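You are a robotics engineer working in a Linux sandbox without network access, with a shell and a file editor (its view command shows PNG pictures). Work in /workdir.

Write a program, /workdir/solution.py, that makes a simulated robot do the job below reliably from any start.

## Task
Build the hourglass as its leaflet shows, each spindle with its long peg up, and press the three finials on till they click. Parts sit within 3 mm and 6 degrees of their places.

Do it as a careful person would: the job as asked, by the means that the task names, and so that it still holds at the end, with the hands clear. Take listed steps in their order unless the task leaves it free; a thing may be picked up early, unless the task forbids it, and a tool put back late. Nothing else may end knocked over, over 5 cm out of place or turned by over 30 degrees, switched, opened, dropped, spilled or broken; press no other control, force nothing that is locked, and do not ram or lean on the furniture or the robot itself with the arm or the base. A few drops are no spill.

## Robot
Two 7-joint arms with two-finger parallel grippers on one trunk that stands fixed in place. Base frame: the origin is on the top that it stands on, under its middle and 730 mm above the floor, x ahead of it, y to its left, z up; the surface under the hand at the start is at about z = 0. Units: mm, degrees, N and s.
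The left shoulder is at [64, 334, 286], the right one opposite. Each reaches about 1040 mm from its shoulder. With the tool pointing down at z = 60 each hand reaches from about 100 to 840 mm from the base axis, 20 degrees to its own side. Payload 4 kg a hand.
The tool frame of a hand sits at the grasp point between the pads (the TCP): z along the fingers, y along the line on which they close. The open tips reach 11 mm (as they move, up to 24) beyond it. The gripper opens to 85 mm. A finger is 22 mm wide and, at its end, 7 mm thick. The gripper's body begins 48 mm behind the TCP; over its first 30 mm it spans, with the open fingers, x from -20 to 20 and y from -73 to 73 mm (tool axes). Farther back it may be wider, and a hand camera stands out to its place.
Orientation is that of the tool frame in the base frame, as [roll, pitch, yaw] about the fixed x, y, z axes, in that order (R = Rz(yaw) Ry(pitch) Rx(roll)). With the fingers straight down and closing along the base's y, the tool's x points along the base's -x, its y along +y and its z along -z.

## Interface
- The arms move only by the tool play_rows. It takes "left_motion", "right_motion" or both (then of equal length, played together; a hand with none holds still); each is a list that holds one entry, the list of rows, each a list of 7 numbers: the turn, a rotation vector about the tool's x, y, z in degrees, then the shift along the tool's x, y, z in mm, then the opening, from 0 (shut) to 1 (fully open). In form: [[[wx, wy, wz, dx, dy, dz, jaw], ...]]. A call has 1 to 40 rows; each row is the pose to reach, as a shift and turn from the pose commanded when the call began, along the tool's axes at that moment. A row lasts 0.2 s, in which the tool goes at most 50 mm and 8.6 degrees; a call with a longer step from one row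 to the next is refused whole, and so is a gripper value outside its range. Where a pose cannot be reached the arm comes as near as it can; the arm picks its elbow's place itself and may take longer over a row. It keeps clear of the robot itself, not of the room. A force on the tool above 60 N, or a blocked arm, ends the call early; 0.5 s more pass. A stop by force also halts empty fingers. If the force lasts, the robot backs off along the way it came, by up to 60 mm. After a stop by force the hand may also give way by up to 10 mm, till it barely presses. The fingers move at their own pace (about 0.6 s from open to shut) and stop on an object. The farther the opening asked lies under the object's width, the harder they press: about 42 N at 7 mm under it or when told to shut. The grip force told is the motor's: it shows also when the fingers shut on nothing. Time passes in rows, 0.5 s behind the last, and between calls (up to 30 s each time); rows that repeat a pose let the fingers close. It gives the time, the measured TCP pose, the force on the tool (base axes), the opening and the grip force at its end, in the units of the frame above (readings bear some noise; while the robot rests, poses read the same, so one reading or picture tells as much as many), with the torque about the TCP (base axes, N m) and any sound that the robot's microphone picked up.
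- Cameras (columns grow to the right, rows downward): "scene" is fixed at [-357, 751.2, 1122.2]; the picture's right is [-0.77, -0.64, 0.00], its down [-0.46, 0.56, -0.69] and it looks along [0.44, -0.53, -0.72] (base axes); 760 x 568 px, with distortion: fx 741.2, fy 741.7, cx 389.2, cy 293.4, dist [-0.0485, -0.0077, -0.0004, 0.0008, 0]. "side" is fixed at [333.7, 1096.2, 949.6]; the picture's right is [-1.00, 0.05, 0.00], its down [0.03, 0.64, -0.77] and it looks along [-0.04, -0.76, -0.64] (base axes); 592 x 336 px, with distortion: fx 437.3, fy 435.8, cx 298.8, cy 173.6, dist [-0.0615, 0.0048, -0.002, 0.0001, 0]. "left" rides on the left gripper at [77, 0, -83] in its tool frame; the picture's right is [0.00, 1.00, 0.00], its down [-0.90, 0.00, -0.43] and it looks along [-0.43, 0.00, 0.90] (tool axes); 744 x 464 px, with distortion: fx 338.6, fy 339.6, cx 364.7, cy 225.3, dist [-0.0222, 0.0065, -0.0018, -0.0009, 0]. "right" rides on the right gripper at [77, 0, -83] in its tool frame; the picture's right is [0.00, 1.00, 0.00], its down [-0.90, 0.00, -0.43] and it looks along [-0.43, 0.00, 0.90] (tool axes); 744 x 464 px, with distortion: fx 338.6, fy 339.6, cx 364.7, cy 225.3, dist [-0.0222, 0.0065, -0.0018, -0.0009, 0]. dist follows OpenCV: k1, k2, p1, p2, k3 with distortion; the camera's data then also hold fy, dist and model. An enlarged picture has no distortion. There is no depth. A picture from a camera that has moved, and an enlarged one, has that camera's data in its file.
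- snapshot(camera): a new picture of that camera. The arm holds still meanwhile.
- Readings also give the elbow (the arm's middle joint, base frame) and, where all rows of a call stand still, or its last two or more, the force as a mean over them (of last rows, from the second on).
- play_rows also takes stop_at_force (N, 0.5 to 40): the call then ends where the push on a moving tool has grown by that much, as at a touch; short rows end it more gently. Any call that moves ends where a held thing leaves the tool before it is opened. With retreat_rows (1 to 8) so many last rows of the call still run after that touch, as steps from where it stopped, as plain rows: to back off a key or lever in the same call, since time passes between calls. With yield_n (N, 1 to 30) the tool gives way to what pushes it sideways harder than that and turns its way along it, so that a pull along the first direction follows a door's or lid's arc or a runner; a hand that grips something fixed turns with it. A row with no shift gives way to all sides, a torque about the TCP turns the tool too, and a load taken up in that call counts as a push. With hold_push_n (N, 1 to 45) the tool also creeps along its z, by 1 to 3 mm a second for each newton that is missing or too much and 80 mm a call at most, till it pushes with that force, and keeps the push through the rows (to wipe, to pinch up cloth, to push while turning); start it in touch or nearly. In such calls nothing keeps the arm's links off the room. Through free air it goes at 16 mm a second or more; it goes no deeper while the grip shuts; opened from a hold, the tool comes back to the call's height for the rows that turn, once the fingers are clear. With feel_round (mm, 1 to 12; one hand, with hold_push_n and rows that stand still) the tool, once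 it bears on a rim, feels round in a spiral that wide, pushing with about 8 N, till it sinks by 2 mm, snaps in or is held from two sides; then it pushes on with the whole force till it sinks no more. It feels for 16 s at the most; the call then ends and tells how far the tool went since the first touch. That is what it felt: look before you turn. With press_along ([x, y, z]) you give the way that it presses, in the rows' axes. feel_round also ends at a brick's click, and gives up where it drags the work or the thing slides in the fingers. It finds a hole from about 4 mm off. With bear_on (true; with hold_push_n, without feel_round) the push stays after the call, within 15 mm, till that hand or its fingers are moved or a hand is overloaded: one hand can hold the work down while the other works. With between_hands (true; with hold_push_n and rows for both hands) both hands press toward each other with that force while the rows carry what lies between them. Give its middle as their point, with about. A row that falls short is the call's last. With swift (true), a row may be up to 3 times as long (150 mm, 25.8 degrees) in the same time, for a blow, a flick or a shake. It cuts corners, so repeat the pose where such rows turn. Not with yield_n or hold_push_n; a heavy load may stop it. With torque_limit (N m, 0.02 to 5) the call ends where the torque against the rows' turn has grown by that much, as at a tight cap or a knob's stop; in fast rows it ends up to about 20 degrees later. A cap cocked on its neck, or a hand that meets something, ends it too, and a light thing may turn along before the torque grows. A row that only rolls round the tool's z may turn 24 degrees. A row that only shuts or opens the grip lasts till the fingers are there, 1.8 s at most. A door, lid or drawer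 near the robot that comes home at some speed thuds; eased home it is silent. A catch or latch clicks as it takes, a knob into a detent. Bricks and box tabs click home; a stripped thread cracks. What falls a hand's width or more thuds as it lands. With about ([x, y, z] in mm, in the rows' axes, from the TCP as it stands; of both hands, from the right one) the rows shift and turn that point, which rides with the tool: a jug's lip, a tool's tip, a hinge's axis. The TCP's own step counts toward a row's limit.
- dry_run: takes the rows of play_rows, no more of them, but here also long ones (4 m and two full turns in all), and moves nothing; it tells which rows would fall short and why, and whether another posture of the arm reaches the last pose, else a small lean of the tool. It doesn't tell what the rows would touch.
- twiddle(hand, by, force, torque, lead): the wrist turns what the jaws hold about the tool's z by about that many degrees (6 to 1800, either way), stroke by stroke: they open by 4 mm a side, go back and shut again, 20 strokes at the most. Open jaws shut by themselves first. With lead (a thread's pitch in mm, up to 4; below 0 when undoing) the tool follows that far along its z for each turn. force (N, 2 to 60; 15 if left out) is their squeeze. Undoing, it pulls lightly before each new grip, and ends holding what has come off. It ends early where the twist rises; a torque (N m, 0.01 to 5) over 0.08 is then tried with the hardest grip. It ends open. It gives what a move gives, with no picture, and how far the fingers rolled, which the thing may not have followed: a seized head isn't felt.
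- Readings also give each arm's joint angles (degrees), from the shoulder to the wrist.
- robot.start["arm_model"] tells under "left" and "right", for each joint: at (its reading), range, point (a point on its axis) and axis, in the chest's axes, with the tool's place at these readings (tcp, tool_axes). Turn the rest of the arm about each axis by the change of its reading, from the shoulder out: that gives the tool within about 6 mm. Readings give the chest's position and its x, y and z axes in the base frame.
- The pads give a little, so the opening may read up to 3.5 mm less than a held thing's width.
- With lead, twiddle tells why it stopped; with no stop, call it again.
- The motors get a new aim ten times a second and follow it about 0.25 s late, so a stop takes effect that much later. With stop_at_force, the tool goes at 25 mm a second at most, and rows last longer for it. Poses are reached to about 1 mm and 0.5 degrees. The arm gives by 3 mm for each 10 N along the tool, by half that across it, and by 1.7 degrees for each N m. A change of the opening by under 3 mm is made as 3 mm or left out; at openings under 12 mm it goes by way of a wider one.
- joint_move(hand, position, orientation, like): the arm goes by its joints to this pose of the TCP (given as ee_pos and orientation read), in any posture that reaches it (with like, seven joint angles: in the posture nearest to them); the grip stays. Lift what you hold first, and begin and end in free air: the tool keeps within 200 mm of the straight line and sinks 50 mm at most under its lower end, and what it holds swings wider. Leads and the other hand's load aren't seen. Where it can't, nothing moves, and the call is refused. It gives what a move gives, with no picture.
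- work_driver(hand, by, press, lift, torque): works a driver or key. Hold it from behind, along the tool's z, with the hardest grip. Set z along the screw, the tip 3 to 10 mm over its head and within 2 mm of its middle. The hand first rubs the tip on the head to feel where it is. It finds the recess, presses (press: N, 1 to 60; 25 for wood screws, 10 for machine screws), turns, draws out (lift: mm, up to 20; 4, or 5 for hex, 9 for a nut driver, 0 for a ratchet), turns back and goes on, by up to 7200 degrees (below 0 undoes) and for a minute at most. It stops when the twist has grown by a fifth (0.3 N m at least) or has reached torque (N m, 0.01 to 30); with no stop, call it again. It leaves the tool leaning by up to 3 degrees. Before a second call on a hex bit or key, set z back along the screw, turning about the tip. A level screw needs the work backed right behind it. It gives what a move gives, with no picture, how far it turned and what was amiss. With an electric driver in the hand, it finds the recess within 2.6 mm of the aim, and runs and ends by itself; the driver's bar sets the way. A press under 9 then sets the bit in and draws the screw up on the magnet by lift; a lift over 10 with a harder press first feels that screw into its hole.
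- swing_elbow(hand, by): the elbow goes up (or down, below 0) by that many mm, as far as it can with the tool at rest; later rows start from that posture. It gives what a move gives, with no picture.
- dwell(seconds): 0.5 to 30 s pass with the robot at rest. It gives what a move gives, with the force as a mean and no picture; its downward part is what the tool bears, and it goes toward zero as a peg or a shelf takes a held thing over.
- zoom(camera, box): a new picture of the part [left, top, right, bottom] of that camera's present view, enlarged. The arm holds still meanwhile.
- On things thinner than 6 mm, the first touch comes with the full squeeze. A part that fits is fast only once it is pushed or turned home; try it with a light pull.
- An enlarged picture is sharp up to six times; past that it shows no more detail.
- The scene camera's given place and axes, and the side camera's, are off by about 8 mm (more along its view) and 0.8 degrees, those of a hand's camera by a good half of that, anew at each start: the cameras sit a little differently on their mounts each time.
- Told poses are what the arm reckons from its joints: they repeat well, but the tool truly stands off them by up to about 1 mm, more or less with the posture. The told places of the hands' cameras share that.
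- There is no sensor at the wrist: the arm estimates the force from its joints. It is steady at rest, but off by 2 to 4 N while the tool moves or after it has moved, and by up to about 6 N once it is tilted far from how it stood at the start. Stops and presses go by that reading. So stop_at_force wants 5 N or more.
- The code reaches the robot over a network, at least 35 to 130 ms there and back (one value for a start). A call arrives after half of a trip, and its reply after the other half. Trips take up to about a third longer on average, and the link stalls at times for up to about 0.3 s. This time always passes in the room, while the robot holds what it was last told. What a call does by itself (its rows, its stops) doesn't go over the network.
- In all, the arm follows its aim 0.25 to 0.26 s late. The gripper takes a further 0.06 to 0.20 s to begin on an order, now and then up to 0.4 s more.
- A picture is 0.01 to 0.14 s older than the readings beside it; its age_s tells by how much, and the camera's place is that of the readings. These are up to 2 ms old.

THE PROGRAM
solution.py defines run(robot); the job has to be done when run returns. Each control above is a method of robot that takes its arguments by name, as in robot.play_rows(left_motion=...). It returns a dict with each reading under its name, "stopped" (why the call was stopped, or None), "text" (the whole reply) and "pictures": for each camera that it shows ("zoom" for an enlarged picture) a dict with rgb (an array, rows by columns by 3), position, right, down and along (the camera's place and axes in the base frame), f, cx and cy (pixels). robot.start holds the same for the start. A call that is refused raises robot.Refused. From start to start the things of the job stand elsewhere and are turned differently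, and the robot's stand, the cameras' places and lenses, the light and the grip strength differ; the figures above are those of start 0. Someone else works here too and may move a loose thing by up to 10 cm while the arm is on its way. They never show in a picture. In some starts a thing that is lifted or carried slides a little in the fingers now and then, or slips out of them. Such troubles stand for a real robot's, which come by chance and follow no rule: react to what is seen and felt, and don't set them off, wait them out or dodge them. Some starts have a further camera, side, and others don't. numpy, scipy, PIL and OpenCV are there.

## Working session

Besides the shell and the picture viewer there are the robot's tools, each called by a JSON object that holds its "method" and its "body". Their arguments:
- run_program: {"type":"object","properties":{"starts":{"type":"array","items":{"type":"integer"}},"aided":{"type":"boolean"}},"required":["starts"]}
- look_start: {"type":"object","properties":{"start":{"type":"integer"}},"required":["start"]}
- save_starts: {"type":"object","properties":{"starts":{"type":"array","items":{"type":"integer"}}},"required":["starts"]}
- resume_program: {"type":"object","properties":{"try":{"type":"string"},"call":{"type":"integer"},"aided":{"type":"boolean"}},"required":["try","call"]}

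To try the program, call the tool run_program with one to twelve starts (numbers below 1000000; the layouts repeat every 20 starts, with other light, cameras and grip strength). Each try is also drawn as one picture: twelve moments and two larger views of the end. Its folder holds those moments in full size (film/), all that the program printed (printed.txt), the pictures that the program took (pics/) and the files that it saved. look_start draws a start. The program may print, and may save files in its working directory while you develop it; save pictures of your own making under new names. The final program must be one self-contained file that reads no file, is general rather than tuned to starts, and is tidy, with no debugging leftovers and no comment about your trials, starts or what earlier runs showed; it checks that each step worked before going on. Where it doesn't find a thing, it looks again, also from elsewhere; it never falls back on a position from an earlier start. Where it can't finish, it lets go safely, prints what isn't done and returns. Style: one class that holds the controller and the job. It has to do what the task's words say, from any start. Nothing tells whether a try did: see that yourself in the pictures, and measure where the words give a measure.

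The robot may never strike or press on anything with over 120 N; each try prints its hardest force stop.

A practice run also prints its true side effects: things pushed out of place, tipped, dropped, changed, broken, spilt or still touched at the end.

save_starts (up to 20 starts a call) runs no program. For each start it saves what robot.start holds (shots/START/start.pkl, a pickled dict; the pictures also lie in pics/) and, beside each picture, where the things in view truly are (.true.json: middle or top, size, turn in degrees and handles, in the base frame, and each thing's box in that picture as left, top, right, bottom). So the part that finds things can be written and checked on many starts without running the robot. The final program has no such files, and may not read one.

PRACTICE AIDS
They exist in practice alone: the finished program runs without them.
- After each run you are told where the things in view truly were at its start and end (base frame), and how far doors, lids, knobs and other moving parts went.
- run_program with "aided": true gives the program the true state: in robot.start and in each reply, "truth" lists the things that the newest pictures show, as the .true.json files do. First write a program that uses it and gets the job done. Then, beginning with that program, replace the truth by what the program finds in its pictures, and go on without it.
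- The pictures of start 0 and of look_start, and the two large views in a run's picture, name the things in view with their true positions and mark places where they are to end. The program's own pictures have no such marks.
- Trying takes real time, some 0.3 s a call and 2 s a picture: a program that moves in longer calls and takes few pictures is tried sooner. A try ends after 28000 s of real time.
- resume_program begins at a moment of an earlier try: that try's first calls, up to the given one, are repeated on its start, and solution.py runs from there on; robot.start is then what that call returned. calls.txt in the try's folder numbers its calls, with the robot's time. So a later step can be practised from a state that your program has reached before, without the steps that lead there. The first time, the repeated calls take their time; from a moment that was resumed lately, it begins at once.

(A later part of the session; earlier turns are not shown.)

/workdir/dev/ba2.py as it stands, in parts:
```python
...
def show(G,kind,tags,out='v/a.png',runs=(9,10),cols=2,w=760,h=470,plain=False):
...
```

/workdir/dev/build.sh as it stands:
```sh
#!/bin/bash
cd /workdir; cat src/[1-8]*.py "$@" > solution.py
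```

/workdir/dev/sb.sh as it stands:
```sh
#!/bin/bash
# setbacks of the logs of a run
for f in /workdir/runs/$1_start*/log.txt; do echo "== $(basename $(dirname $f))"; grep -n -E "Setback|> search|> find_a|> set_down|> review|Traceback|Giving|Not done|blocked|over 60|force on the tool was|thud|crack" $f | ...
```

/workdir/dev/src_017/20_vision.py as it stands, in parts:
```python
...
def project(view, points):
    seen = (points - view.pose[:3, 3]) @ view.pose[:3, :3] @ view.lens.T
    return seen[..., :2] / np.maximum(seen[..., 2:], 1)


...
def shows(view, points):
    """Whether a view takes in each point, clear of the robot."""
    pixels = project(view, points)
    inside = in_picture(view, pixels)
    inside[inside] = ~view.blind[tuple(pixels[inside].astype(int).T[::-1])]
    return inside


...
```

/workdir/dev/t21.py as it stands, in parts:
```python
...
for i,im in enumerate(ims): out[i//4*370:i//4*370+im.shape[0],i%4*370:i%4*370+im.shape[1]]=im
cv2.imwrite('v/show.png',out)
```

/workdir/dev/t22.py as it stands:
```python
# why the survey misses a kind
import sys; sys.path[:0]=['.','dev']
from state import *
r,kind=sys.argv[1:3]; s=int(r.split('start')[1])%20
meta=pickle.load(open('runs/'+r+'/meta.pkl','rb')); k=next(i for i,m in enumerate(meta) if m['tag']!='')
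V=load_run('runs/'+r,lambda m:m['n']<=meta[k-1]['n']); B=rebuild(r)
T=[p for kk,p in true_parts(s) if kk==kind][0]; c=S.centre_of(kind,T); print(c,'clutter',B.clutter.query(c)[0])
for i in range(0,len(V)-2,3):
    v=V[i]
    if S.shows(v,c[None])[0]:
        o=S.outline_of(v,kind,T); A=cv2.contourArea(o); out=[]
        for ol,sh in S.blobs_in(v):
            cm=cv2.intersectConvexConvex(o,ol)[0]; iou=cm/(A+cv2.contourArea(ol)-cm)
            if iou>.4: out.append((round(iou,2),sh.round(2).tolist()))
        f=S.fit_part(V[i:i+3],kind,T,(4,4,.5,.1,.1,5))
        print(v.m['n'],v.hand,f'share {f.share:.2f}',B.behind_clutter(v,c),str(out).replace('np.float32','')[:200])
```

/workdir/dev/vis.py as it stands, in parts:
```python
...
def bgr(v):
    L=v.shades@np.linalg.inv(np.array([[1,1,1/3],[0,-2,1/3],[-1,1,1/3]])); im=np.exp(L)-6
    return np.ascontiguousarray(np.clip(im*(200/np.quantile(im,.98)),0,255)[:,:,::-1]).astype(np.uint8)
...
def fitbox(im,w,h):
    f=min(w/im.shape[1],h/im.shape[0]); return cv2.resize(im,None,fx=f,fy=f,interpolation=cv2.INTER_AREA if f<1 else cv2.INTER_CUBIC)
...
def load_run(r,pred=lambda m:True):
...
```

{"method": "run_program", "body": {"starts": [40,41,42,43,44,45,46,47,48,49,50,51], "aided": true}}

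```text
start 40: the program ran to its end; ended at 777 s after 364 calls; force stops 0; side effects: none; picture: runs/017_start40/film.png
truly, at the start (base frame, mm): hourglass foot middle [153.0, -100.0, 11.0], turned -11.0 degrees; cork seat middle [288.0, -281.0, 7.0], turned 142.0 degrees; sand glass middle [206.0, -271.0, 72.0], turned -70.0 degrees; knobbed hourglass top middle [343.0, -102.0, 16.0], turned -147.0 degrees; turned spindle middle [456.0, 268.0, 21.0], turned -122.0 degrees; turned spindle middle [429.0, 225.0, 21.0], turned -122.0 degrees; turned spindle middle [403.0, 183.0, 21.0], turned -122.0 degrees; acorn finial middle [281.0, 355.0, 13.0], turned 73.0 degrees; acorn finial middle [305.0, 464.0, 13.0], turned -13.0 degrees; acorn finial middle [208.0, 9.0, 13.0], turned -36.0 degrees; spindle cradle middle [423.0, 229.0, 9.0], turned -122.0 degrees; hourglass leaflet middle [558.0, -257.0, 133.0], turned -89.0 degrees
truly, at the end (base frame, mm): hourglass foot middle [153.0, -100.0, 11.0], turned -10.0 degrees; cork seat middle [153.0, -99.0, 24.0], turned -164.0 degrees; sand glass middle [153.0, -99.0, 94.0], turned -92.0 degrees; knobbed hourglass top middle [153.0, -100.0, 178.0], turned -10.0 degrees; turned spindle middle [111.0, -115.0, 100.0], turned 5.0 degrees; turned spindle middle [188.0, -129.0, 100.0], turned 140.0 degrees; turned spindle middle [161.0, -56.0, 100.0], turned -101.0 degrees; acorn finial middle [161.0, -56.0, 191.0], turned -31.0 degrees; acorn finial middle [111.0, -115.0, 191.0], turned -144.0 degrees; acorn finial middle [187.0, -129.0, 191.0], turned -87.0 degrees; hourglass leaflet middle [558.0, -257.0, 133.0], turned -89.0 degrees; spindle cradle middle [423.0, 229.0, 9.0], turned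 -122.0 degrees
undone [] sim 777 calls 364 setbacks 0 real 2575 cpu 324

start 41: the program ran to its end; ended at 884 s after 425 calls; force stops 0; side effects: none; picture: runs/017_start41/film.png
truly, at the start (base frame, mm): hourglass foot middle [306.0, -104.0, 11.0], turned -72.0 degrees; cork seat middle [422.0, -34.0, 7.0], turned -101.0 degrees; sand glass middle [204.0, -306.0, 72.0], turned 153.0 degrees; knobbed hourglass top middle [364.0, -341.0, 16.0], turned 75.0 degrees; turned spindle middle [519.0, 166.0, 21.0], turned -113.0 degrees; turned spindle middle [500.0, 120.0, 21.0], turned -113.0 degrees; turned spindle middle [480.0, 74.0, 21.0], turned -113.0 degrees; acorn finial middle [481.0, -53.0, 13.0], turned -60.0 degrees; acorn finial middle [199.0, 375.0, 13.0], turned -94.0 degrees; acorn finial middle [446.0, 362.0, 13.0], turned -51.0 degrees; hourglass leaflet middle [623.0, -284.0, 133.0], turned -90.0 degrees; spindle cradle middle [493.0, 122.0, 9.0], turned -113.0 degrees
truly, at the end (base frame, mm): hourglass foot middle [306.0, -105.0, 11.0], turned -72.0 degrees; cork seat middle [307.0, -104.0, 24.0], turned -115.0 degrees; sand glass middle [308.0, -104.0, 94.0], turned 61.0 degrees; knobbed hourglass top middle [306.0, -105.0, 178.0], turned 48.0 degrees; turned spindle middle [273.0, -75.0, 100.0], turned 122.0 degrees; turned spindle middle [297.0, -149.0, 100.0], turned 78.0 degrees; turned spindle middle [349.0, -91.0, 100.0], turned 17.0 degrees; acorn finial middle [297.0, -149.0, 191.0], turned 5.0 degrees; acorn finial middle [349.0, -91.0, 191.0], turned -58.0 degrees; acorn finial middle [273.0, -75.0, 191.0], turned -118.0 degrees; turned bowl middle [435.0, 670.0, 28.0], turned -90.0 degrees
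undone [] sim 884 calls 424 setbacks 1 real 2721 cpu 338

start 42: the program ran to its end; ended at 747 s after 372 calls; force stops 0; side effects: none; picture: runs/017_start42/film.png
truly, at the start (base frame, mm): hourglass foot middle [465.0, 116.0, 11.0], turned 78.0 degrees; cork seat middle [291.0, 25.0, 7.0], turned -13.0 degrees; sand glass middle [262.0, -147.0, 72.0], turned 74.0 degrees; knobbed hourglass top middle [431.0, -211.0, 16.0], turned 104.0 degrees; turned spindle middle [369.0, 387.0, 21.0], turned -116.0 degrees; turned spindle middle [348.0, 342.0, 21.0], turned -116.0 degrees; turned spindle middle [326.0, 297.0, 21.0], turned -116.0 degrees; acorn finial middle [207.0, 174.0, 13.0], turned 89.0 degrees; acorn finial middle [288.0, 193.0, 13.0], turned -153.0 degrees; acorn finial middle [168.0, -12.0, 13.0], turned 103.0 degrees; spindle cradle middle [341.0, 346.0, 9.0], turned -116.0 degrees; turned bowl middle [435.0, 720.0, 28.0], turned -90.0 degrees; hourglass leaflet middle [634.0, -210.0, 133.0], turned -90.0 degrees; centring plug middle [280.0, 725.0, 13.0], turned -90.0 degrees; chuck leaflet middle [634.0, 790.0, 133.0], turned -90.0 degrees
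truly, at the end (base frame, mm): hourglass foot middle [464.0, 116.0, 11.0], turned 79.0 degrees; cork seat middle [465.0, 116.0, 24.0], turned 13.0 degrees; sand glass middle [465.0, 116.0, 94.0], turned 113.0 degrees; knobbed hourglass top middle [465.0, 116.0, 178.0], turned 78.0 degrees; turned spindle middle [479.0, 73.0, 100.0], turned -86.0 degrees; turned spindle middle [421.0, 125.0, 100.0], turned -11.0 degrees; turned spindle middle [494.0, 150.0, 100.0], turned 49.0 degrees; acorn finial middle [421.0, 125.0, 191.0], turned -117.0 degrees; acorn finial middle [494.0, 150.0, 191.0], turned -163.0 degrees; acorn finial middle [479.0, 73.0, 191.0], turned -10.0 degrees; spindle cradle middle [341.0, 345.0, 9.0], turned -116.0 degrees; hourglass leaflet middle [634.0, -210.0, 133.0], turned -90.0 degrees
undone [] sim 747 calls 372 setbacks 0 real 2435 cpu 295

start 43: the program ran to its end; ended at 757 s after 370 calls; force stops 0; side effects: none; picture: runs/017_start43/film.png
truly, at the start (base frame, mm): hourglass foot middle [205.0, -24.0, 11.0], turned 137.0 degrees; cork seat middle [197.0, -178.0, 7.0], turned 154.0 degrees; sand glass middle [279.0, -215.0, 72.0], turned 57.0 degrees; knobbed hourglass top middle [207.0, -350.0, 16.0], turned -99.0 degrees; turned spindle middle [380.0, 317.0, 21.0], turned -93.0 degrees; turned spindle middle [377.0, 267.0, 21.0], turned -93.0 degrees; turned spindle middle [375.0, 217.0, 21.0], turned -93.0 degrees; acorn finial middle [437.0, 7.0, 13.0], turned 75.0 degrees; acorn finial middle [36.0, 217.0, 13.0], turned -124.0 degrees; acorn finial middle [251.0, 123.0, 13.0], turned 38.0 degrees; spindle cradle middle [370.0, 268.0, 9.0], turned -93.0 degrees; turned bowl middle [335.0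, 670.0, 28.0], turned -90.0 degrees; hourglass leaflet middle [521.0, -269.0, 133.0], turned -90.0 degrees; chuck leaflet middle [534.0, 740.0, 133.0], turned -90.0 degrees; centring plug middle [180.0, 675.0, 13.0], turned -90.0 degrees
truly, at the end (base frame, mm): hourglass foot middle [205.0, -24.0, 11.0], turned 137.0 degrees; cork seat middle [205.0, -24.0, 24.0], turned 155.0 degrees; sand glass middle [205.0, -25.0, 94.0], turned 80.0 degrees; knobbed hourglass top middle [205.0, -24.0, 178.0], turned -102.0 degrees; turned spindle middle [175.0, -57.0, 100.0], turned 63.0 degrees; turned spindle middle [249.0, -33.0, 100.0], turned -13.0 degrees; turned spindle middle [191.0, 19.0, 100.0], turned 92.0 degrees; acorn finial middle [175.0, -57.0, 191.0], turned -175.0 degrees; acorn finial middle [249.0, -33.0, 191.0], turned -96.0 degrees; acorn finial middle [191.0, 19.0, 191.0], turned 104.0 degrees; hourglass leaflet middle [521.0, -269.0, 133.0], turned -90.0 degrees; spindle cradle middle [370.0, 268.0, 9.0], turned -93.0 degrees; turned bowl middle [335.0, 670.0, 28.0], turned -90.0 degrees
undone [] sim 757 calls 370 setbacks 0 real 2458 cpu 305

start 44: the program ran to its end; ended at 776 s after 388 calls; force stops 0; side effects: none; picture: runs/017_start44/film.png
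truly, at the start (base frame, mm): hourglass foot middle [488.0, 38.0, 11.0], turned 2.0 degrees; cork seat middle [253.0, -188.0, 7.0], turned 84.0 degrees; sand glass middle [307.0, -340.0, 72.0], turned -38.0 degrees; knobbed hourglass top middle [434.0, -114.0, 16.0], turned 175.0 degrees; turned spindle middle [410.0, 245.0, 21.0], turned -95.0 degrees; turned spindle middle [405.0, 195.0, 21.0], turned -95.0 degrees; turned spindle middle [401.0, 146.0, 21.0], turned -95.0 degrees; acorn finial middle [280.0, 14.0, 13.0], turned -150.0 degrees; acorn finial middle [238.0, 267.0, 13.0], turned 99.0 degrees; acorn finial middle [436.0, 364.0, 13.0], turned 111.0 degrees; spindle cradle middle [398.0, 196.0, 9.0], turned -95.0 degrees; hourglass leaflet middle [634.0, -310.0, 133.0], turned -90.0 degrees; turned bowl middle [435.0, 620.0, 28.0], turned -90.0 degrees; chuck leaflet middle [634.0, 690.0, 133.0], turned -90.0 degrees; centring plug middle [280.0, 625.0, 13.0], turned -90.0 degrees
truly, at the end (base frame, mm): hourglass foot middle [489.0, 38.0, 11.0], turned 2.0 degrees; cork seat middle [489.0, 38.0, 24.0], turned 118.0 degrees; sand glass middle [490.0, 37.0, 94.0], turned -92.0 degrees; knobbed hourglass top middle [489.0, 38.0, 178.0], turned -118.0 degrees; turned spindle middle [528.0, 17.0, 100.0], turned 167.0 degrees; turned spindle middle [487.0, 83.0, 100.0], turned -87.0 degrees; turned spindle middle [451.0, 14.0, 100.0], turned -148.0 degrees; acorn finial middle [528.0, 17.0, 191.0], turned -74.0 degrees; acorn finial middle [451.0, 14.0, 191.0], turned -26.0 degrees; acorn finial middle [487.0, 82.0, 191.0], turned -178.0 degrees; hourglass leaflet middle [634.0, -310.0, 133.0], turned -90.0 degrees; turned bowl middle [435.0, 620.0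, 28.0], turned -90.0 degrees
undone [] sim 776 calls 388 setbacks 0 real 2546 cpu 329

start 45: the program ran to its end; ended at 776 s after 368 calls; force stops 0; side effects: none; picture: runs/017_start45/film.png
truly, at the start (base frame, mm): hourglass foot middle [387.0, -165.0, 11.0], turned 80.0 degrees; cork seat middle [215.0, 245.0, 7.0], turned 141.0 degrees; sand glass middle [398.0, 205.0, 72.0], turned -160.0 degrees; knobbed hourglass top middle [213.0, 61.0, 16.0], turned -45.0 degrees; turned spindle middle [280.0, 520.0, 21.0], turned -70.0 degrees; turned spindle middle [297.0, 474.0, 21.0], turned -70.0 degrees; turned spindle middle [314.0, 427.0, 21.0], turned -70.0 degrees; acorn finial middle [150.0, 390.0, 13.0], turned 72.0 degrees; acorn finial middle [546.0, 261.0, 13.0], turned 43.0 degrees; acorn finial middle [303.0, 276.0, 13.0], turned -47.0 degrees; hourglass leaflet middle [633.0, -5.0, 133.0], turned -90.0 degrees; spindle cradle middle [290.0, 471.0, 9.0], turned -70.0 degrees; turned bowl middle [435.0, 870.0, 28.0], turned -90.0 degrees
truly, at the end (base frame, mm): hourglass foot middle [387.0, -165.0, 11.0], turned 80.0 degrees; cork seat middle [387.0, -165.0, 24.0], turned 86.0 degrees; sand glass middle [387.0, -165.0, 94.0], turned -100.0 degrees; knobbed hourglass top middle [387.0, -164.0, 178.0], turned -40.0 degrees; turned spindle middle [416.0, -130.0, 100.0], turned -143.0 degrees; turned spindle middle [342.0, -157.0, 100.0], turned -9.0 degrees; turned spindle middle [403.0, -207.0, 100.0], turned 111.0 degrees; acorn finial middle [403.0, -207.0, 191.0], turned 23.0 degrees; acorn finial middle [342.0, -157.0, 191.0], turned 33.0 degrees; acorn finial middle [416.0, -130.0, 191.0], turned -39.0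 degrees; spindle cradle middle [290.0, 471.0, 9.0], turned -70.0 degrees
truly, parts that move: window sash turns from 0 (shut) to 80 (open) degrees: 0 at the start, 0 to 0 on the way, 0 at the end
undone [] sim 776 calls 368 setbacks 0 real 2452 cpu 286

start 46: the program ran to its end; ended at 893 s after 428 calls; force stops 0; side effects: none; picture: runs/017_start46/film.png
truly, at the start (base frame, mm): hourglass foot middle [266.0, 196.0, 11.0], turned 27.0 degrees; cork seat middle [304.0, -381.0, 7.0], turned 133.0 degrees; sand glass middle [350.0, -48.0, 72.0], turned 164.0 degrees; knobbed hourglass top middle [205.0, -180.0, 16.0], turned -94.0 degrees; turned spindle middle [318.0, 438.0, 21.0], turned -81.0 degrees; turned spindle middle [326.0, 388.0, 21.0], turned -81.0 degrees; turned spindle middle [334.0, 339.0, 21.0], turned -81.0 degrees; acorn finial middle [539.0, 129.0, 13.0], turned 157.0 degrees; acorn finial middle [432.0, 117.0, 13.0], turned 107.0 degrees; acorn finial middle [123.0, 272.0, 13.0], turned -169.0 degrees; spindle cradle middle [318.0, 387.0, 9.0], turned -81.0 degrees; turned bowl middle [435.0, 770.0, 28.0], turned -90.0 degrees; hourglass leaflet middle [590.0, -221.0, 133.0], turned -85.0 degrees; centring plug middle [280.0, 775.0, 13.0], turned -90.0 degrees; chuck leaflet middle [634.0, 840.0, 133.0], turned -90.0 degrees
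truly, at the end (base frame, mm): hourglass foot middle [266.0, 195.0, 11.0], turned 27.0 degrees; cork seat middle [266.0, 196.0, 24.0], turned 167.0 degrees; sand glass middle [266.0, 196.0, 94.0], turned -137.0 degrees; knobbed hourglass top middle [266.0, 195.0, 178.0], turned -93.0 degrees; turned spindle middle [245.0, 236.0, 100.0], turned -48.0 degrees; turned spindle middle [311.0, 193.0, 100.0], turned 176.0 degrees; turned spindle middle [241.0, 158.0, 100.0], turned 58.0 degrees; acorn finial middle [241.0, 158.0, 191.0], turned 7.0 degrees; acorn finial middle [245.0, 235.0, 191.0], turned -13.0 degrees; acorn finial middle [311.0, 193.0, 191.0], turned -122.0 degrees; spindle cradle middle [318.0, 387.0, 9.0], turned -81.0 degrees
undone [] sim 893 calls 425 setbacks 10 real 2717 cpu 336

start 47: the program ran to its end; ended at 739 s after 357 calls; force stops 0; side effects: none; picture: runs/017_start47/film.png
truly, at the start (base frame, mm): hourglass foot middle [308.0, -227.0, 11.0], turned 179.0 degrees; cork seat middle [521.0, -116.0, 7.0], turned 120.0 degrees; sand glass middle [186.0, -349.0, 72.0], turned -43.0 degrees; knobbed hourglass top middle [401.0, -61.0, 16.0], turned -102.0 degrees; turned spindle middle [490.0, 156.0, 21.0], turned -82.0 degrees; turned spindle middle [497.0, 106.0, 21.0], turned -82.0 degrees; turned spindle middle [503.0, 57.0, 21.0], turned -82.0 degrees; acorn finial middle [190.0, -122.0, 13.0], turned 139.0 degrees; acorn finial middle [268.0, 281.0, 13.0], turned 174.0 degrees; acorn finial middle [131.0, -130.0, 13.0], turned 91.0 degrees; spindle cradle middle [489.0, 105.0, 9.0], turned -82.0 degrees; hourglass leaflet middle [564.0, -466.0, 133.0], turned -89.0 degrees
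truly, at the end (base frame, mm): hourglass foot middle [308.0, -228.0, 11.0], turned 179.0 degrees; cork seat middle [308.0, -228.0, 24.0], turned 102.0 degrees; sand glass middle [308.0, -228.0, 94.0], turned -96.0 degrees; knobbed hourglass top middle [308.0, -228.0, 178.0], turned 179.0 degrees; turned spindle middle [308.0, -273.0, 100.0], turned 104.0 degrees; turned spindle middle [348.0, -206.0, 100.0], turned -151.0 degrees; turned spindle middle [270.0, -205.0, 100.0], turned -32.0 degrees; acorn finial middle [270.0, -205.0, 191.0], turned -69.0 degrees; acorn finial middle [308.0, -273.0, 191.0], turned -35.0 degrees; acorn finial middle [347.0, -206.0, 191.0], turned -162.0 degrees; turned bowl middle [435.0, 570.0, 28.0], turned -90.0 degrees; chuck leaflet middle [634.0, 640.0, 133.0], turned -90.0 degrees; centring plug middle [280.0, 575.0, 13.0], turned -90.0 degrees; hourglass leaflet middle [564.0, -466.0, 133.0], turned -89.0 degrees
undone [] sim 739 calls 357 setbacks 0 real 2360 cpu 277

start 48: the program ran to its end; ended at 479 s after 216 calls; force stops 0; side effects: none; picture: runs/017_start48/film.png
truly, at the start (base frame, mm): hourglass foot middle [260.0, -236.0, 11.0], turned 67.0 degrees; cork seat middle [487.0, -458.0, 7.0], turned 135.0 degrees; sand glass middle [399.0, -136.0, 72.0], turned 99.0 degrees; knobbed hourglass top middle [333.0, -409.0, 16.0], turned 127.0 degrees; turned spindle middle [303.0, 222.0, 21.0], turned -72.0 degrees; turned spindle middle [318.0, 174.0, 21.0], turned -72.0 degrees; turned spindle middle [333.0, 126.0, 21.0], turned -72.0 degrees; acorn finial middle [284.0, -13.0, 13.0], turned -178.0 degrees; acorn finial middle [116.0, -117.0, 13.0], turned 88.0 degrees; acorn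 finial middle [60.0, 89.0, 13.0], turned -65.0 degrees; hourglass leaflet middle [637.0, -81.0, 133.0], turned -38.0 degrees; spindle cradle middle [310.0, 172.0, 9.0], turned -72.0 degrees
truly, at the end (base frame, mm): hourglass foot middle [260.0, -236.0, 11.0], turned 67.0 degrees; cork seat middle [487.0, -458.0, 7.0], turned 135.0 degrees; sand glass middle [399.0, -136.0, 72.0], turned 99.0 degrees; knobbed hourglass top middle [333.0, -409.0, 16.0], turned 127.0 degrees; turned spindle middle [303.0, 222.0, 21.0], turned -72.0 degrees; turned spindle middle [318.0, 174.0, 21.0], turned -72.0 degrees; turned spindle middle [333.0, 126.0, 21.0], turned -72.0 degrees; acorn finial middle [284.0, -13.0, 13.0], turned -178.0 degrees; acorn finial middle [116.0, -117.0, 13.0], turned 88.0 degrees; acorn finial middle [60.0, 89.0, 13.0], turned -65.0 degrees; spindle cradle middle [310.0, 172.0, 9.0], turned -72.0 degrees
truly, parts that move: window sash turns from 0 (shut) to 80 (open) degrees: 0 at the start, 0 to 0 on the way, 0 at the end
undone ['seat', 'glass', 'spindle', 'spindle', 'spindle', 'top', 'finial', 'finial', 'finial'] sim 479 calls 216 setbacks 19 real 1834 cpu 266

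start 49: the program ran to its end; ended at 945 s after 428 calls; force stops 0; side effects: none; picture: runs/017_start49/film.png
truly, at the start (base frame, mm): hourglass foot middle [241.0, -299.0, 11.0], turned -95.0 degrees; cork seat middle [147.0, -456.0, 7.0], turned -61.0 degrees; sand glass middle [114.0, -805.0, 72.0], turned 55.0 degrees; knobbed hourglass top middle [78.0, -594.0, 16.0], turned 105.0 degrees; turned spindle middle [330.0, -73.0, 21.0], turned -92.0 degrees; turned spindle middle [328.0, -123.0, 21.0], turned -92.0 degrees; turned spindle middle [326.0, -173.0, 21.0], turned -92.0 degrees; acorn finial middle [412.0, -312.0, 13.0], turned 5.0 degrees; acorn finial middle [10.0, -124.0, 13.0], turned -152.0 degrees; acorn finial middle [278.0, 22.0, 13.0], turned 45.0 degrees; hourglass leaflet middle [411.0, -684.0, 133.0], turned -104.0 degrees; spindle cradle middle [321.0, -122.0, 9.0], turned -92.0 degrees; turned bowl middle [335.0, 270.0, 28.0], turned -90.0 degrees; chuck leaflet middle [534.0, 340.0, 133.0], turned -90.0 degrees
truly, at the end (base frame, mm): hourglass foot middle [241.0, -299.0, 11.0], turned -95.0 degrees; cork seat middle [241.0, -299.0, 24.0], turned -7.0 degrees; sand glass middle [240.0, -300.0, 94.0], turned -27.0 degrees; knobbed hourglass top middle [241.0, -299.0, 178.0], turned -95.0 degrees; turned spindle middle [216.0, -336.0, 100.0], turned -125.0 degrees; turned spindle middle [286.0, -303.0, 100.0], turned -4.0 degrees; turned spindle middle [222.0, -258.0, 100.0], turned 131.0 degrees; acorn finial middle [222.0, -258.0, 191.0], turned 22.0 degrees; acorn finial middle [286.0, -302.0, 191.0], turned 15.0 degrees; acorn finial middle [216.0, -336.0, 191.0], turned 130.0 degrees; chuck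 leaflet middle [534.0, 340.0, 133.0], turned -90.0 degrees; hourglass leaflet middle [411.0, -684.0, 133.0], turned -104.0 degrees; centring plug middle [180.0, 275.0, 13.0], turned -90.0 degrees
truly, parts that move: window sash turns from 0 (shut) to 80 (open) degrees: 0 at the start, 0 to 0 on the way, 0 at the end
undone [] sim 945 calls 426 setbacks 1 real 2811 cpu 337

start 50: the program ran to its end; ended at 880 s after 380 calls; force stops 0; side effects: none; picture: runs/017_start50/film.png
truly, at the start (base frame, mm): hourglass foot middle [243.0, -263.0, 11.0], turned -167.0 degrees; cork seat middle [161.0, -172.0, 7.0], turned -51.0 degrees; sand glass middle [282.0, -107.0, 72.0], turned -175.0 degrees; knobbed hourglass top middle [451.0, -299.0, 16.0], turned 32.0 degrees; turned spindle middle [223.0, 201.0, 21.0], turned -62.0 degrees; turned spindle middle [246.0, 156.0, 21.0], turned -62.0 degrees; turned spindle middle [269.0, 112.0, 21.0], turned -62.0 degrees; acorn finial middle [164.0, -27.0, 13.0], turned 103.0 degrees; acorn finial middle [127.0, -81.0, 13.0], turned 75.0 degrees; acorn finial middle [23.0, 231.0, 13.0], turned 50.0 degrees; hourglass leaflet middle [648.0, -69.0, 133.0], turned -49.0 degrees; spindle cradle middle [239.0, 153.0, 9.0], turned -62.0 degrees
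truly, at the end (base frame, mm): hourglass foot middle [243.0, -263.0, 11.0], turned -167.0 degrees; cork seat middle [243.0, -264.0, 24.0], turned -39.0 degrees; sand glass middle [244.0, -264.0, 94.0], turned -161.0 degrees; knobbed hourglass top middle [243.0, -263.0, 178.0], turned 73.0 degrees; turned spindle middle [276.0, -233.0, 100.0], turned -137.0 degrees; turned spindle middle [253.0, -307.0, 100.0], turned 103.0 degrees; turned spindle middle [200.0, -250.0, 100.0], turned 163.0 degrees; acorn finial middle [200.0, -250.0, 191.0], turned -121.0 degrees; acorn finial middle [253.0, -307.0, 191.0], turned 115.0 degrees; acorn finial middle [276.0, -233.0, 191.0], turned -148.0 degrees; spindle cradle middle [239.0, 153.0, 9.0], turned -62.0 degrees
undone [] sim 880 calls 376 setbacks 1 real 2674 cpu 319

start 51: the program ran to its end; ended at 885 s after 388 calls; force stops 0; side effects: none; picture: runs/017_start51/film.png
truly, at the start (base frame, mm): hourglass foot middle [612.0, 44.0, 11.0], turned 143.0 degrees; cork seat middle [219.0, -76.0, 7.0], turned 61.0 degrees; sand glass middle [300.0, -325.0, 72.0], turned -11.0 degrees; knobbed hourglass top middle [377.0, -140.0, 16.0], turned -8.0 degrees; turned spindle middle [447.0, 309.0, 21.0], turned -88.0 degrees; turned spindle middle [448.0, 259.0, 21.0], turned -88.0 degrees; turned spindle middle [449.0, 209.0, 21.0], turned -88.0 degrees; acorn finial middle [328.0, -39.0, 13.0], turned 51.0 degrees; acorn finial middle [313.0, 352.0, 13.0], turned -94.0 degrees; acorn finial middle [193.0, 187.0, 13.0], turned -20.0 degrees; spindle cradle middle [440.0, 259.0, 9.0], turned -88.0 degrees; hourglass leaflet middle [602.0, -326.0, 133.0], turned -95.0 degrees
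truly, at the end (base frame, mm): hourglass foot middle [613.0, 44.0, 11.0], turned 143.0 degrees; cork seat middle [613.0, 44.0, 24.0], turned 99.0 degrees; sand glass middle [613.0, 45.0, 94.0], turned -120.0 degrees; knobbed hourglass top middle [613.0, 44.0, 178.0], turned 23.0 degrees; turned spindle middle [657.0, 38.0, 100.0], turned -8.0 degrees; turned spindle middle [595.0, 85.0, 100.0], turned 112.0 degrees; turned spindle middle [586.0, 8.0, 100.0], turned -112.0 degrees; acorn finial middle [586.0, 8.0, 191.0], turned -137.0 degrees; acorn finial middle [657.0, 38.0, 191.0], turned 145.0 degrees; acorn finial middle [595.0, 85.0, 191.0], turned 132.0 degrees; hourglass leaflet middle [602.0, -326.0, 133.0], turned -95.0 degrees; spindle cradle middle [440.0, 259.0, 9.0], turned -88.0 degrees; turned bowl middle [435.0, 670.0, 28.0], turned -90.0 degrees
undone [] sim 885 calls 385 setbacks 1 real 2723 cpu 343
```

```bash
cd /workdir; dev/sb.sh 017 10 | cut -c1-150; grep -v "^  #" runs/017_start48/log.txt | sed -n '1,60p' | cut -c1-150
```

```text
== 017_start40
== 017_start41
401:  #371 jr t762 438.0 298.3 248.7 w 0.0 (19s) heard: thud stopped (right hand): the held thing left the tool; the commanded pos
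402:Setback: the finial has slipped out of the right hand.
404:> search finial
== 017_start42
== 017_start43
== 017_start44
== 017_start45
== 017_start46
373:Setback: the finial has slipped out of the left hand.
375:> search finial
398:Setback: neither hand can get at the finial.
== 017_start47
== 017_start48
126:> search seat
199:Setback: neither hand can get at the seat.
240:Not done: seat, glass, spindle, spindle, spindle, top, finial, finial, finial.
== 017_start49
408:Setback: the finial has slipped out of the left hand.
410:> search finial
450:> set_down left
== 017_start50
302:Setback: the right hand has missed the top.
304:> search top
== 017_start51
249:> find_assembly 
261:Setback: the foot had to be looked for.
> park left
> park left
> park left
> park right
> park left
   noted foot 1 [ 259.37 -233.9    11.  ] off [-0.6  2.1  0. ] yaw -0.5 tilt 0.0/0
   noted spindle 2 [322.22 123.14  21.  ] off [-3.6 -0.6  0. ] yaw -0.6 tilt 90.0/90
   noted top 3 [ 333.17 -415.39    8.  ] off [ 0.2 -6.4  0. ] yaw 0.6 tilt 0.0/0
   noted spindle 4 [308.19 171.5   21.  ] off [-2.7 -0.3  0. ] yaw -0.6 tilt 90.0/90
   noted spindle 5 [295.09 219.36  21.  ] off [-0.8 -0.4  0. ] yaw -0.5 tilt 90.0/90
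   noted glass 6 [ 397.89 -136.89   72.  ] off [-1.1 -0.9  0. ] tilt 0.0/0
   noted finial 7 [297.41 -14.56  12.5 ] off [13.4 -1.6 -0.5] tilt 0.0/0
   noted finial 8 [279.77 -24.38  12.5 ] off [ -4.2 -11.4  -0.5] tilt 0.0/0
   noted finial 9 [ 120.59 -122.46   12.5 ] off [ 4.6 -5.5 -0.5] tilt 0.0/0
> calibrate left
   PART spindle shares 0.63 0.67 0.26 0.28 0.29 0.65 0.21 moved [3.68 8.09 0.  ] off [1.  7.9 0. ] yaw -0.3 tilt 90.0/90
   PART spindle shares 0.69 0.62 0.74 0.34 0.30 0.30 0.19 moved [ 7.77 -5.84  0.  ] off [8.8 2.  0. ] yaw -0.5 tilt 90.0/90
   PART spindle shares 0.66 0.72 0.31 0.65 0.28 0.29 0.21 moved [ -7.37 -11.17   0.  ] off [ 1.4 -9.2  0. ] yaw -0.5 tilt 90.0/90
   PART spindle shares 0.73 0.72 0.38 0.38 0.66 0.34 0.19 moved [-9.45  4.81  0.  ] off [-8.  -4.3  0. ] yaw -0.2 tilt 90.0/90
   camera spindle 0.69 [ 0.77  5.36  6.69 -0.41 -0.18  0.31]
> calibrate right
   PART foot shares 0.74 0.74 moved [-0.87 -0.77  0.  ] off [-1.5  1.3  0. ] yaw 0.1 tilt 0.0/0
   PART foot shares 0.73 0.68 moved [ 6.22 -0.48  0.  ] off [4.7 0.9 0. ] yaw 0.3 tilt 0.0/0
   PART foot shares 0.71 0.65 moved [-4.08 -4.18  0.  ] off [ 0.6 -3.3 -0. ] yaw 0.4 tilt 0.0/0
   PART foot shares 0.73 0.73 moved [-2.09  2.15  0.  ] off [-1.4 -1.2 -0. ] yaw 0.4 tilt 0.0/0
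   camera foot 0.66 [ 1.42  2.5   6.45  0.2  -0.32  0.58]
   camera top 0.54 [ 0.88  2.8  11.49  0.59 -0.1   0.48]
   PART top shares 0.79 0.21 moved [-1.59  7.37  0.  ] off [-1.4  1.   0. ] yaw 0.8 tilt 0.0/0
   PART top shares 0.77 0.62 moved [ 6.79 -2.38  0.  ] off [ 5.4 -1.4  0. ] yaw 0.9 tilt 0.0/0
   PART top shares 0.76 0.75 moved [-4.24 -2.8   0.  ] off [ 1.1 -4.2  0. ] yaw 0.7 tilt 0.0/0
   PART top shares 0.76 0.76 moved [-2.    0.99  0.  ] off [-0.9 -3.2  0. ] yaw 0.8 tilt 0.0/0
   camera foot 0.53 [ 2.89  3.3   2.82  0.03 -0.6   0.32]
   camera top 0.72 [ 1.7   1.25  6.71 -0.08 -0.38  0.46]
   noted foot 10 [ 261.4  -235.92   11.  ] off [1.4 0.1 0. ] yaw -0.2 tilt 0.0/0
   noted spindle 11 [325.29 125.92  21.  ] off [-0.6  2.2  0. ] yaw -0.5 tilt 90.0/90
   noted top 12 [ 335.27 -407.68    8.  ] off [2.3 1.3 0. ] yaw 0.3 tilt 0.0/0
   noted spindle 13 [310.31 173.63  21.  ] off [-0.5  1.9  0. ] yaw -0.5 tilt 90.0/90
   noted spindle 14 [295.37 221.21  21.  ] off [-0.5  1.5  0. ] yaw -0.5 tilt 90.0/90
   noted glass 15 [ 398.83 -133.85   72.  ] off [-0.2  2.1  0. ] tilt 0.0/0
   noted finial 16 [284.63 -11.41  12.5 ] off [ 0.6  1.6 -0.5] tilt 0.0/0
   noted finial 17 [ 119.7  -113.94   12.5 ] off [ 3.7  3.1 -0.5] tilt 0.0/0
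   noted finial 18 [63.01 90.4  12.5 ] off [ 3.   1.4 -0.5] tilt 0.0/0
> fetch seat
> search seat
> park left
> park right
   HOSTS seat share 0.00 n 0 moved [0. 0. 0.] 0.0 off [1.4 0.1 0. ] yaw -0.2 tilt 0.0/0
   PLACED seat False share 0.00 n 0 tilt 0.0 off [-225.6  222.1   17. ] tilt 0.0/0
   HOSTS seat share 0.65 n 1645 moved [-1.14  0.74 -0.44] -0.3 off [ 0.3  0.8 -0.4] yaw -0.4 tilt 0.1/0
   PLACED seat False share 0.40 n 834 tilt 1.9 off [-226.8  223.1   15.4] tilt 1.9/0
   HOSTS seat share 0.61 n 1072 moved [-1.12  2.86 -0.62] -0.2 off [ 0.3  2.9 -0.6] yaw -0.3 tilt 0.1/0
   PLACED seat False share 0.40 n 534 tilt 4.0 off [-226.6  225.    13.6] tilt 4.0/0
   EXAMINE seat [ 480.21 -434.76   16.86] share 0.60
      merit 0.47 [ 483.42 -448.23    9.75] off [-3.6  9.8  2.8] tilt 10.8/0
      merit 0.42 [ 483.87 -454.08   20.98] off [-3.1  3.9 14. ] tilt 90.0/0
      merit 0.34 [ 479.57 -432.02    7.24] off [-7.4 26.   0.2] tilt 0.1/0
   HOSTS seat share 0.60 n 1032 moved [-1.97 -0.36  0.23] 0.4 off [-0.6 -0.3  0.2] yaw 0.2 tilt 0.0/0
   PLACED seat False share 0.00 n 0 tilt 0.0 off [-227.6  221.7   17.2] tilt 0.0/0
   HOSTS seat share 0.00 n 0 moved [0. 0. 0.] 0.0 off [1.4 0.1 0. ] yaw -0.2 tilt 0.0/0
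   PLACED seat False share 0.00 n 0 tilt 0.0 off [-225.6  222.1   17. ] tilt 0.0/0
```

```bash
cd /workdir && grep -v "^  #" runs/017_start48/log.txt | sed -n '60,90p' | cut -c1-150; dev/build.sh; export OMP_NUM_THREADS=1; python dev/t22.py 017_start48 seat 2>&1 | tail -8 | cut -c1-200; sed -n '126,200p' runs/017_start48/log.txt | grep -B5 -A4 EXAMINE | cut -c1-100
```

```text
   PLACED seat False share 0.00 n 0 tilt 0.0 off [-225.6  222.1   17. ] tilt 0.0/0
   HOSTS seat share 0.69 n 1657 moved [-0.96 -0.06  0.41] 0.2 off [0.4 0.  0.4] yaw -0.0 tilt 0.0/0
   PLACED seat False share 0.38 n 888 tilt 5.3 off [-226.4  221.9   18.9] tilt 5.3/0
   HOSTS seat share 0.00 n 0 moved [0. 0. 0.] 0.0 off [1.4 0.1 0. ] yaw -0.2 tilt 0.0/0
   PLACED seat False share 0.00 n 0 tilt 0.0 off [-225.6  222.1   17. ] tilt 0.0/0
   HOSTS seat share 0.62 n 1620 moved [ 0.43  0.57 -0.17] 1.6 off [ 1.8  0.7 -0.2] yaw 1.5 tilt 0.0/0
   PLACED seat False share 0.35 n 832 tilt 4.6 off [-224.9  222.8   14.8] tilt 4.6/0
   HOSTS seat share 0.69 n 1602 moved [-1.09  1.59 -0.23] -0.3 off [ 0.3  1.7 -0.2] yaw -0.4 tilt 0.0/0
   PLACED seat False share 0.41 n 836 tilt 4.9 off [-226.6  224.    14.8] tilt 4.9/0
   EXAMINE seat [-620.04  879.16   24.68] share 0.65
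      merit 0.65 [-626.68  884.71   22.27] off [-1113.7  1342.7    15.3] tilt 100.8/0
      merit 0.57 [-638.05  897.62   19.32] off [-1125.1  1355.6    12.3] tilt 90.1/0
   noted seat 19 [-626.68  884.71   22.27] off [-1113.7  1342.7    15.3] tilt 100.8/0
> fetch seat
Setback: neither hand can get at the seat.
> fetch seat
Setback: neither hand can get at the seat.
> fetch seat
Setback: neither hand can get at the seat.
> fetch seat
Setback: neither hand can get at the seat.
> fetch seat
Setback: neither hand can get at the seat.
> fetch seat
Setback: neither hand can get at the seat.
> fetch seat
Setback: neither hand can get at the seat.
> fetch seat
Setback: neither hand can get at the seat.
> fetch seat
Setback: neither hand can get at the seat.
[ 487. -458.    7.] clutter 43.15089802078283
Traceback (most recent call last):
  File "/workdir/dev/t22.py", line 16, in <module>
    print(v.m['n'],v.hand,f'share {f.share:.2f}',B.behind_clutter(v,c),str(out).replace('np.float32','')[:200])
                                                 ~~~~~~~~~~~~~~~~^^^^^
TypeError: HourglassBuilder.behind_clutter() missing 1 required positional argument: 'centre'
  #161 pl t349 394.5 143.3 321.8 F 3.5 -1.4 4.4 w 85.1 (1s)
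  #163 pl t350 355.7 131.5 303.4 F 3.8 -0.7 3.2 w 85.1 (1s)
  #165 pl t351 351.5 98.1 333.1 F 2.2 0.9 1.7 w 85.1 (1s)
   HOSTS seat share 0.61 n 1072 moved [-1.12  2.86 -0.62] -0.2 off [ 0.3  2.9 -0.6] yaw -0.3 tilt 0.
   PLACED seat False share 0.40 n 534 tilt 4.0 off [-226.6  225.    13.6] tilt 4.0/0
   EXAMINE seat [ 480.21 -434.76   16.86] share 0.60
  #167 jl t366 395.9 -302.0 255.1 F 4.2 -0.5 4.5 w 85.1 (11s)
  #168 pl t367 395.9 -301.9 255.2 F 4.3 -0.5 4.4 w 85.1 (1s)
  #170 jl t368 395.8 -302.0 255.1 F 4.3 -0.5 4.4 w 85.1 (2s)
  #171 pl t369 395.9 -302.0 255.1 F 4.3 -0.5 4.4 w 85.1 (1s)
--
  #209 pr t446 444.5 -202.8 294.9 F 2.5 0.2 -2.0 w 85.1 (1s)
  #211 pr t448 464.2 -164.7 307.3 F -0.2 2.0 -0.7 w 85.1 (2s)
  #213 pr t449 433.6 -159.5 340.1 F 0.0 2.1 -1.6 w 85.1 (2s)
   HOSTS seat share 0.69 n 1602 moved [-1.09  1.59 -0.23] -0.3 off [ 0.3  1.7 -0.2] yaw -0.4 tilt 0.
   PLACED seat False share 0.41 n 836 tilt 4.9 off [-226.6  224.    14.8] tilt 4.9/0
   EXAMINE seat [-620.04  879.16   24.68] share 0.65
      merit 0.65 [-626.68  884.71   22.27] off [-1113.7  1342.7    15.3] tilt 100.8/0
      merit 0.57 [-638.05  897.62   19.32] off [-1125.1  1355.6    12.3] tilt 90.1/0
   noted seat 19 [-626.68  884.71   22.27] off [-1113.7  1342.7    15.3] tilt 100.8/0
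> fetch seat
```

```bash
cd /workdir && sed -i 's/B.behind_clutter(v,c)/B.behind_clutter(v,kind,c)/; s/sh.round(2).tolist()/[round(float(x),2) for x in sh]/' dev/t22.py; export OMP_NUM_THREADS=1; python dev/t22.py 017_start48 seat 2>&1 | tail -8 | cut -c1-220; python - <<'EOF'
import sys; sys.path[:0]=['.','dev']
from state import *
V=load_run('runs/017_start48'); c=np.array([487,-458,7.]); ims=[]
for v in V:
    if S.shows(v,c[None])[0] and (not ims or v.m['n']-last>4 or 166<v.m['n']<175):
        last=v.m['n']; im=bgr(v); cv2.circle(im,tuple(S.project(v,c).astype(int)),25,(0,255,0),1); cv2.putText(im,f"{v.m['n']} {v.m['tag']}",(5,30),0,1,(255,0,0),2); ims.append(fitbox(im,496,310))
print(len(ims)); ims=ims[:12]
out=np.zeros((310*((len(ims)+2)//3),496*3,3),np.uint8)
for i,im in enumerate(ims): out[i//3*310:i//3*310+im.shape[0],i%3*496:i%3*496+im.shape[1]]=im
cv2.imwrite('v/show.png',out)
EOF
```

```text
[ 487. -458.    7.] clutter 43.15089802078283
7 left share 0.00 True [(0.44, [0.65, -0.05, -0.18]), (0.4, [0.69, -0.07, -0.17])]
16 right share 0.63 True [(0.75, [0.66, -0.04, -0.08]), (0.78, [0.68, -0.04, -0.08]), (0.78, [0.7, -0.04, -0.08]), (0.63, [0.71, -0.05, -0.1])]
53 right share 0.65 True [(0.73, [0.67, -0.04, -0.1]), (0.76, [0.7, -0.04, -0.09]), (0.77, [0.71, -0.05, -0.1]), (0.64, [0.72, -0.05, -0.15]), (0.54, [0.74, -0.07, -0.2])]
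60 right share 0.65 True [(0.8, [0.65, -0.04, -0.05]), (0.88, [0.68, -0.05, -0.05]), (0.95, [0.71, -0.05, -0.06]), (0.62, [0.73, -0.06, -0.09]), (0.59, [0.74, -0.07, -0.12])]
67 right share 0.73 True [(0.79, [0.69, -0.05, -0.1]), (0.84, [0.7, -0.05, -0.1]), (0.85, [0.71, -0.05, -0.11]), (0.72, [0.73, -0.06, -0.14]), (0.67, [0.73, -0.07, -0.16])]
81 left share 0.46 True []
88 right share 0.52 True [(0.59, [0.67, -0.03, -0.04]), (0.59, [0.67, -0.03, -0.03]), (0.59, [0.68, -0.03, -0.04]), (0.51, [0.69, -0.04, -0.07])]
12
```

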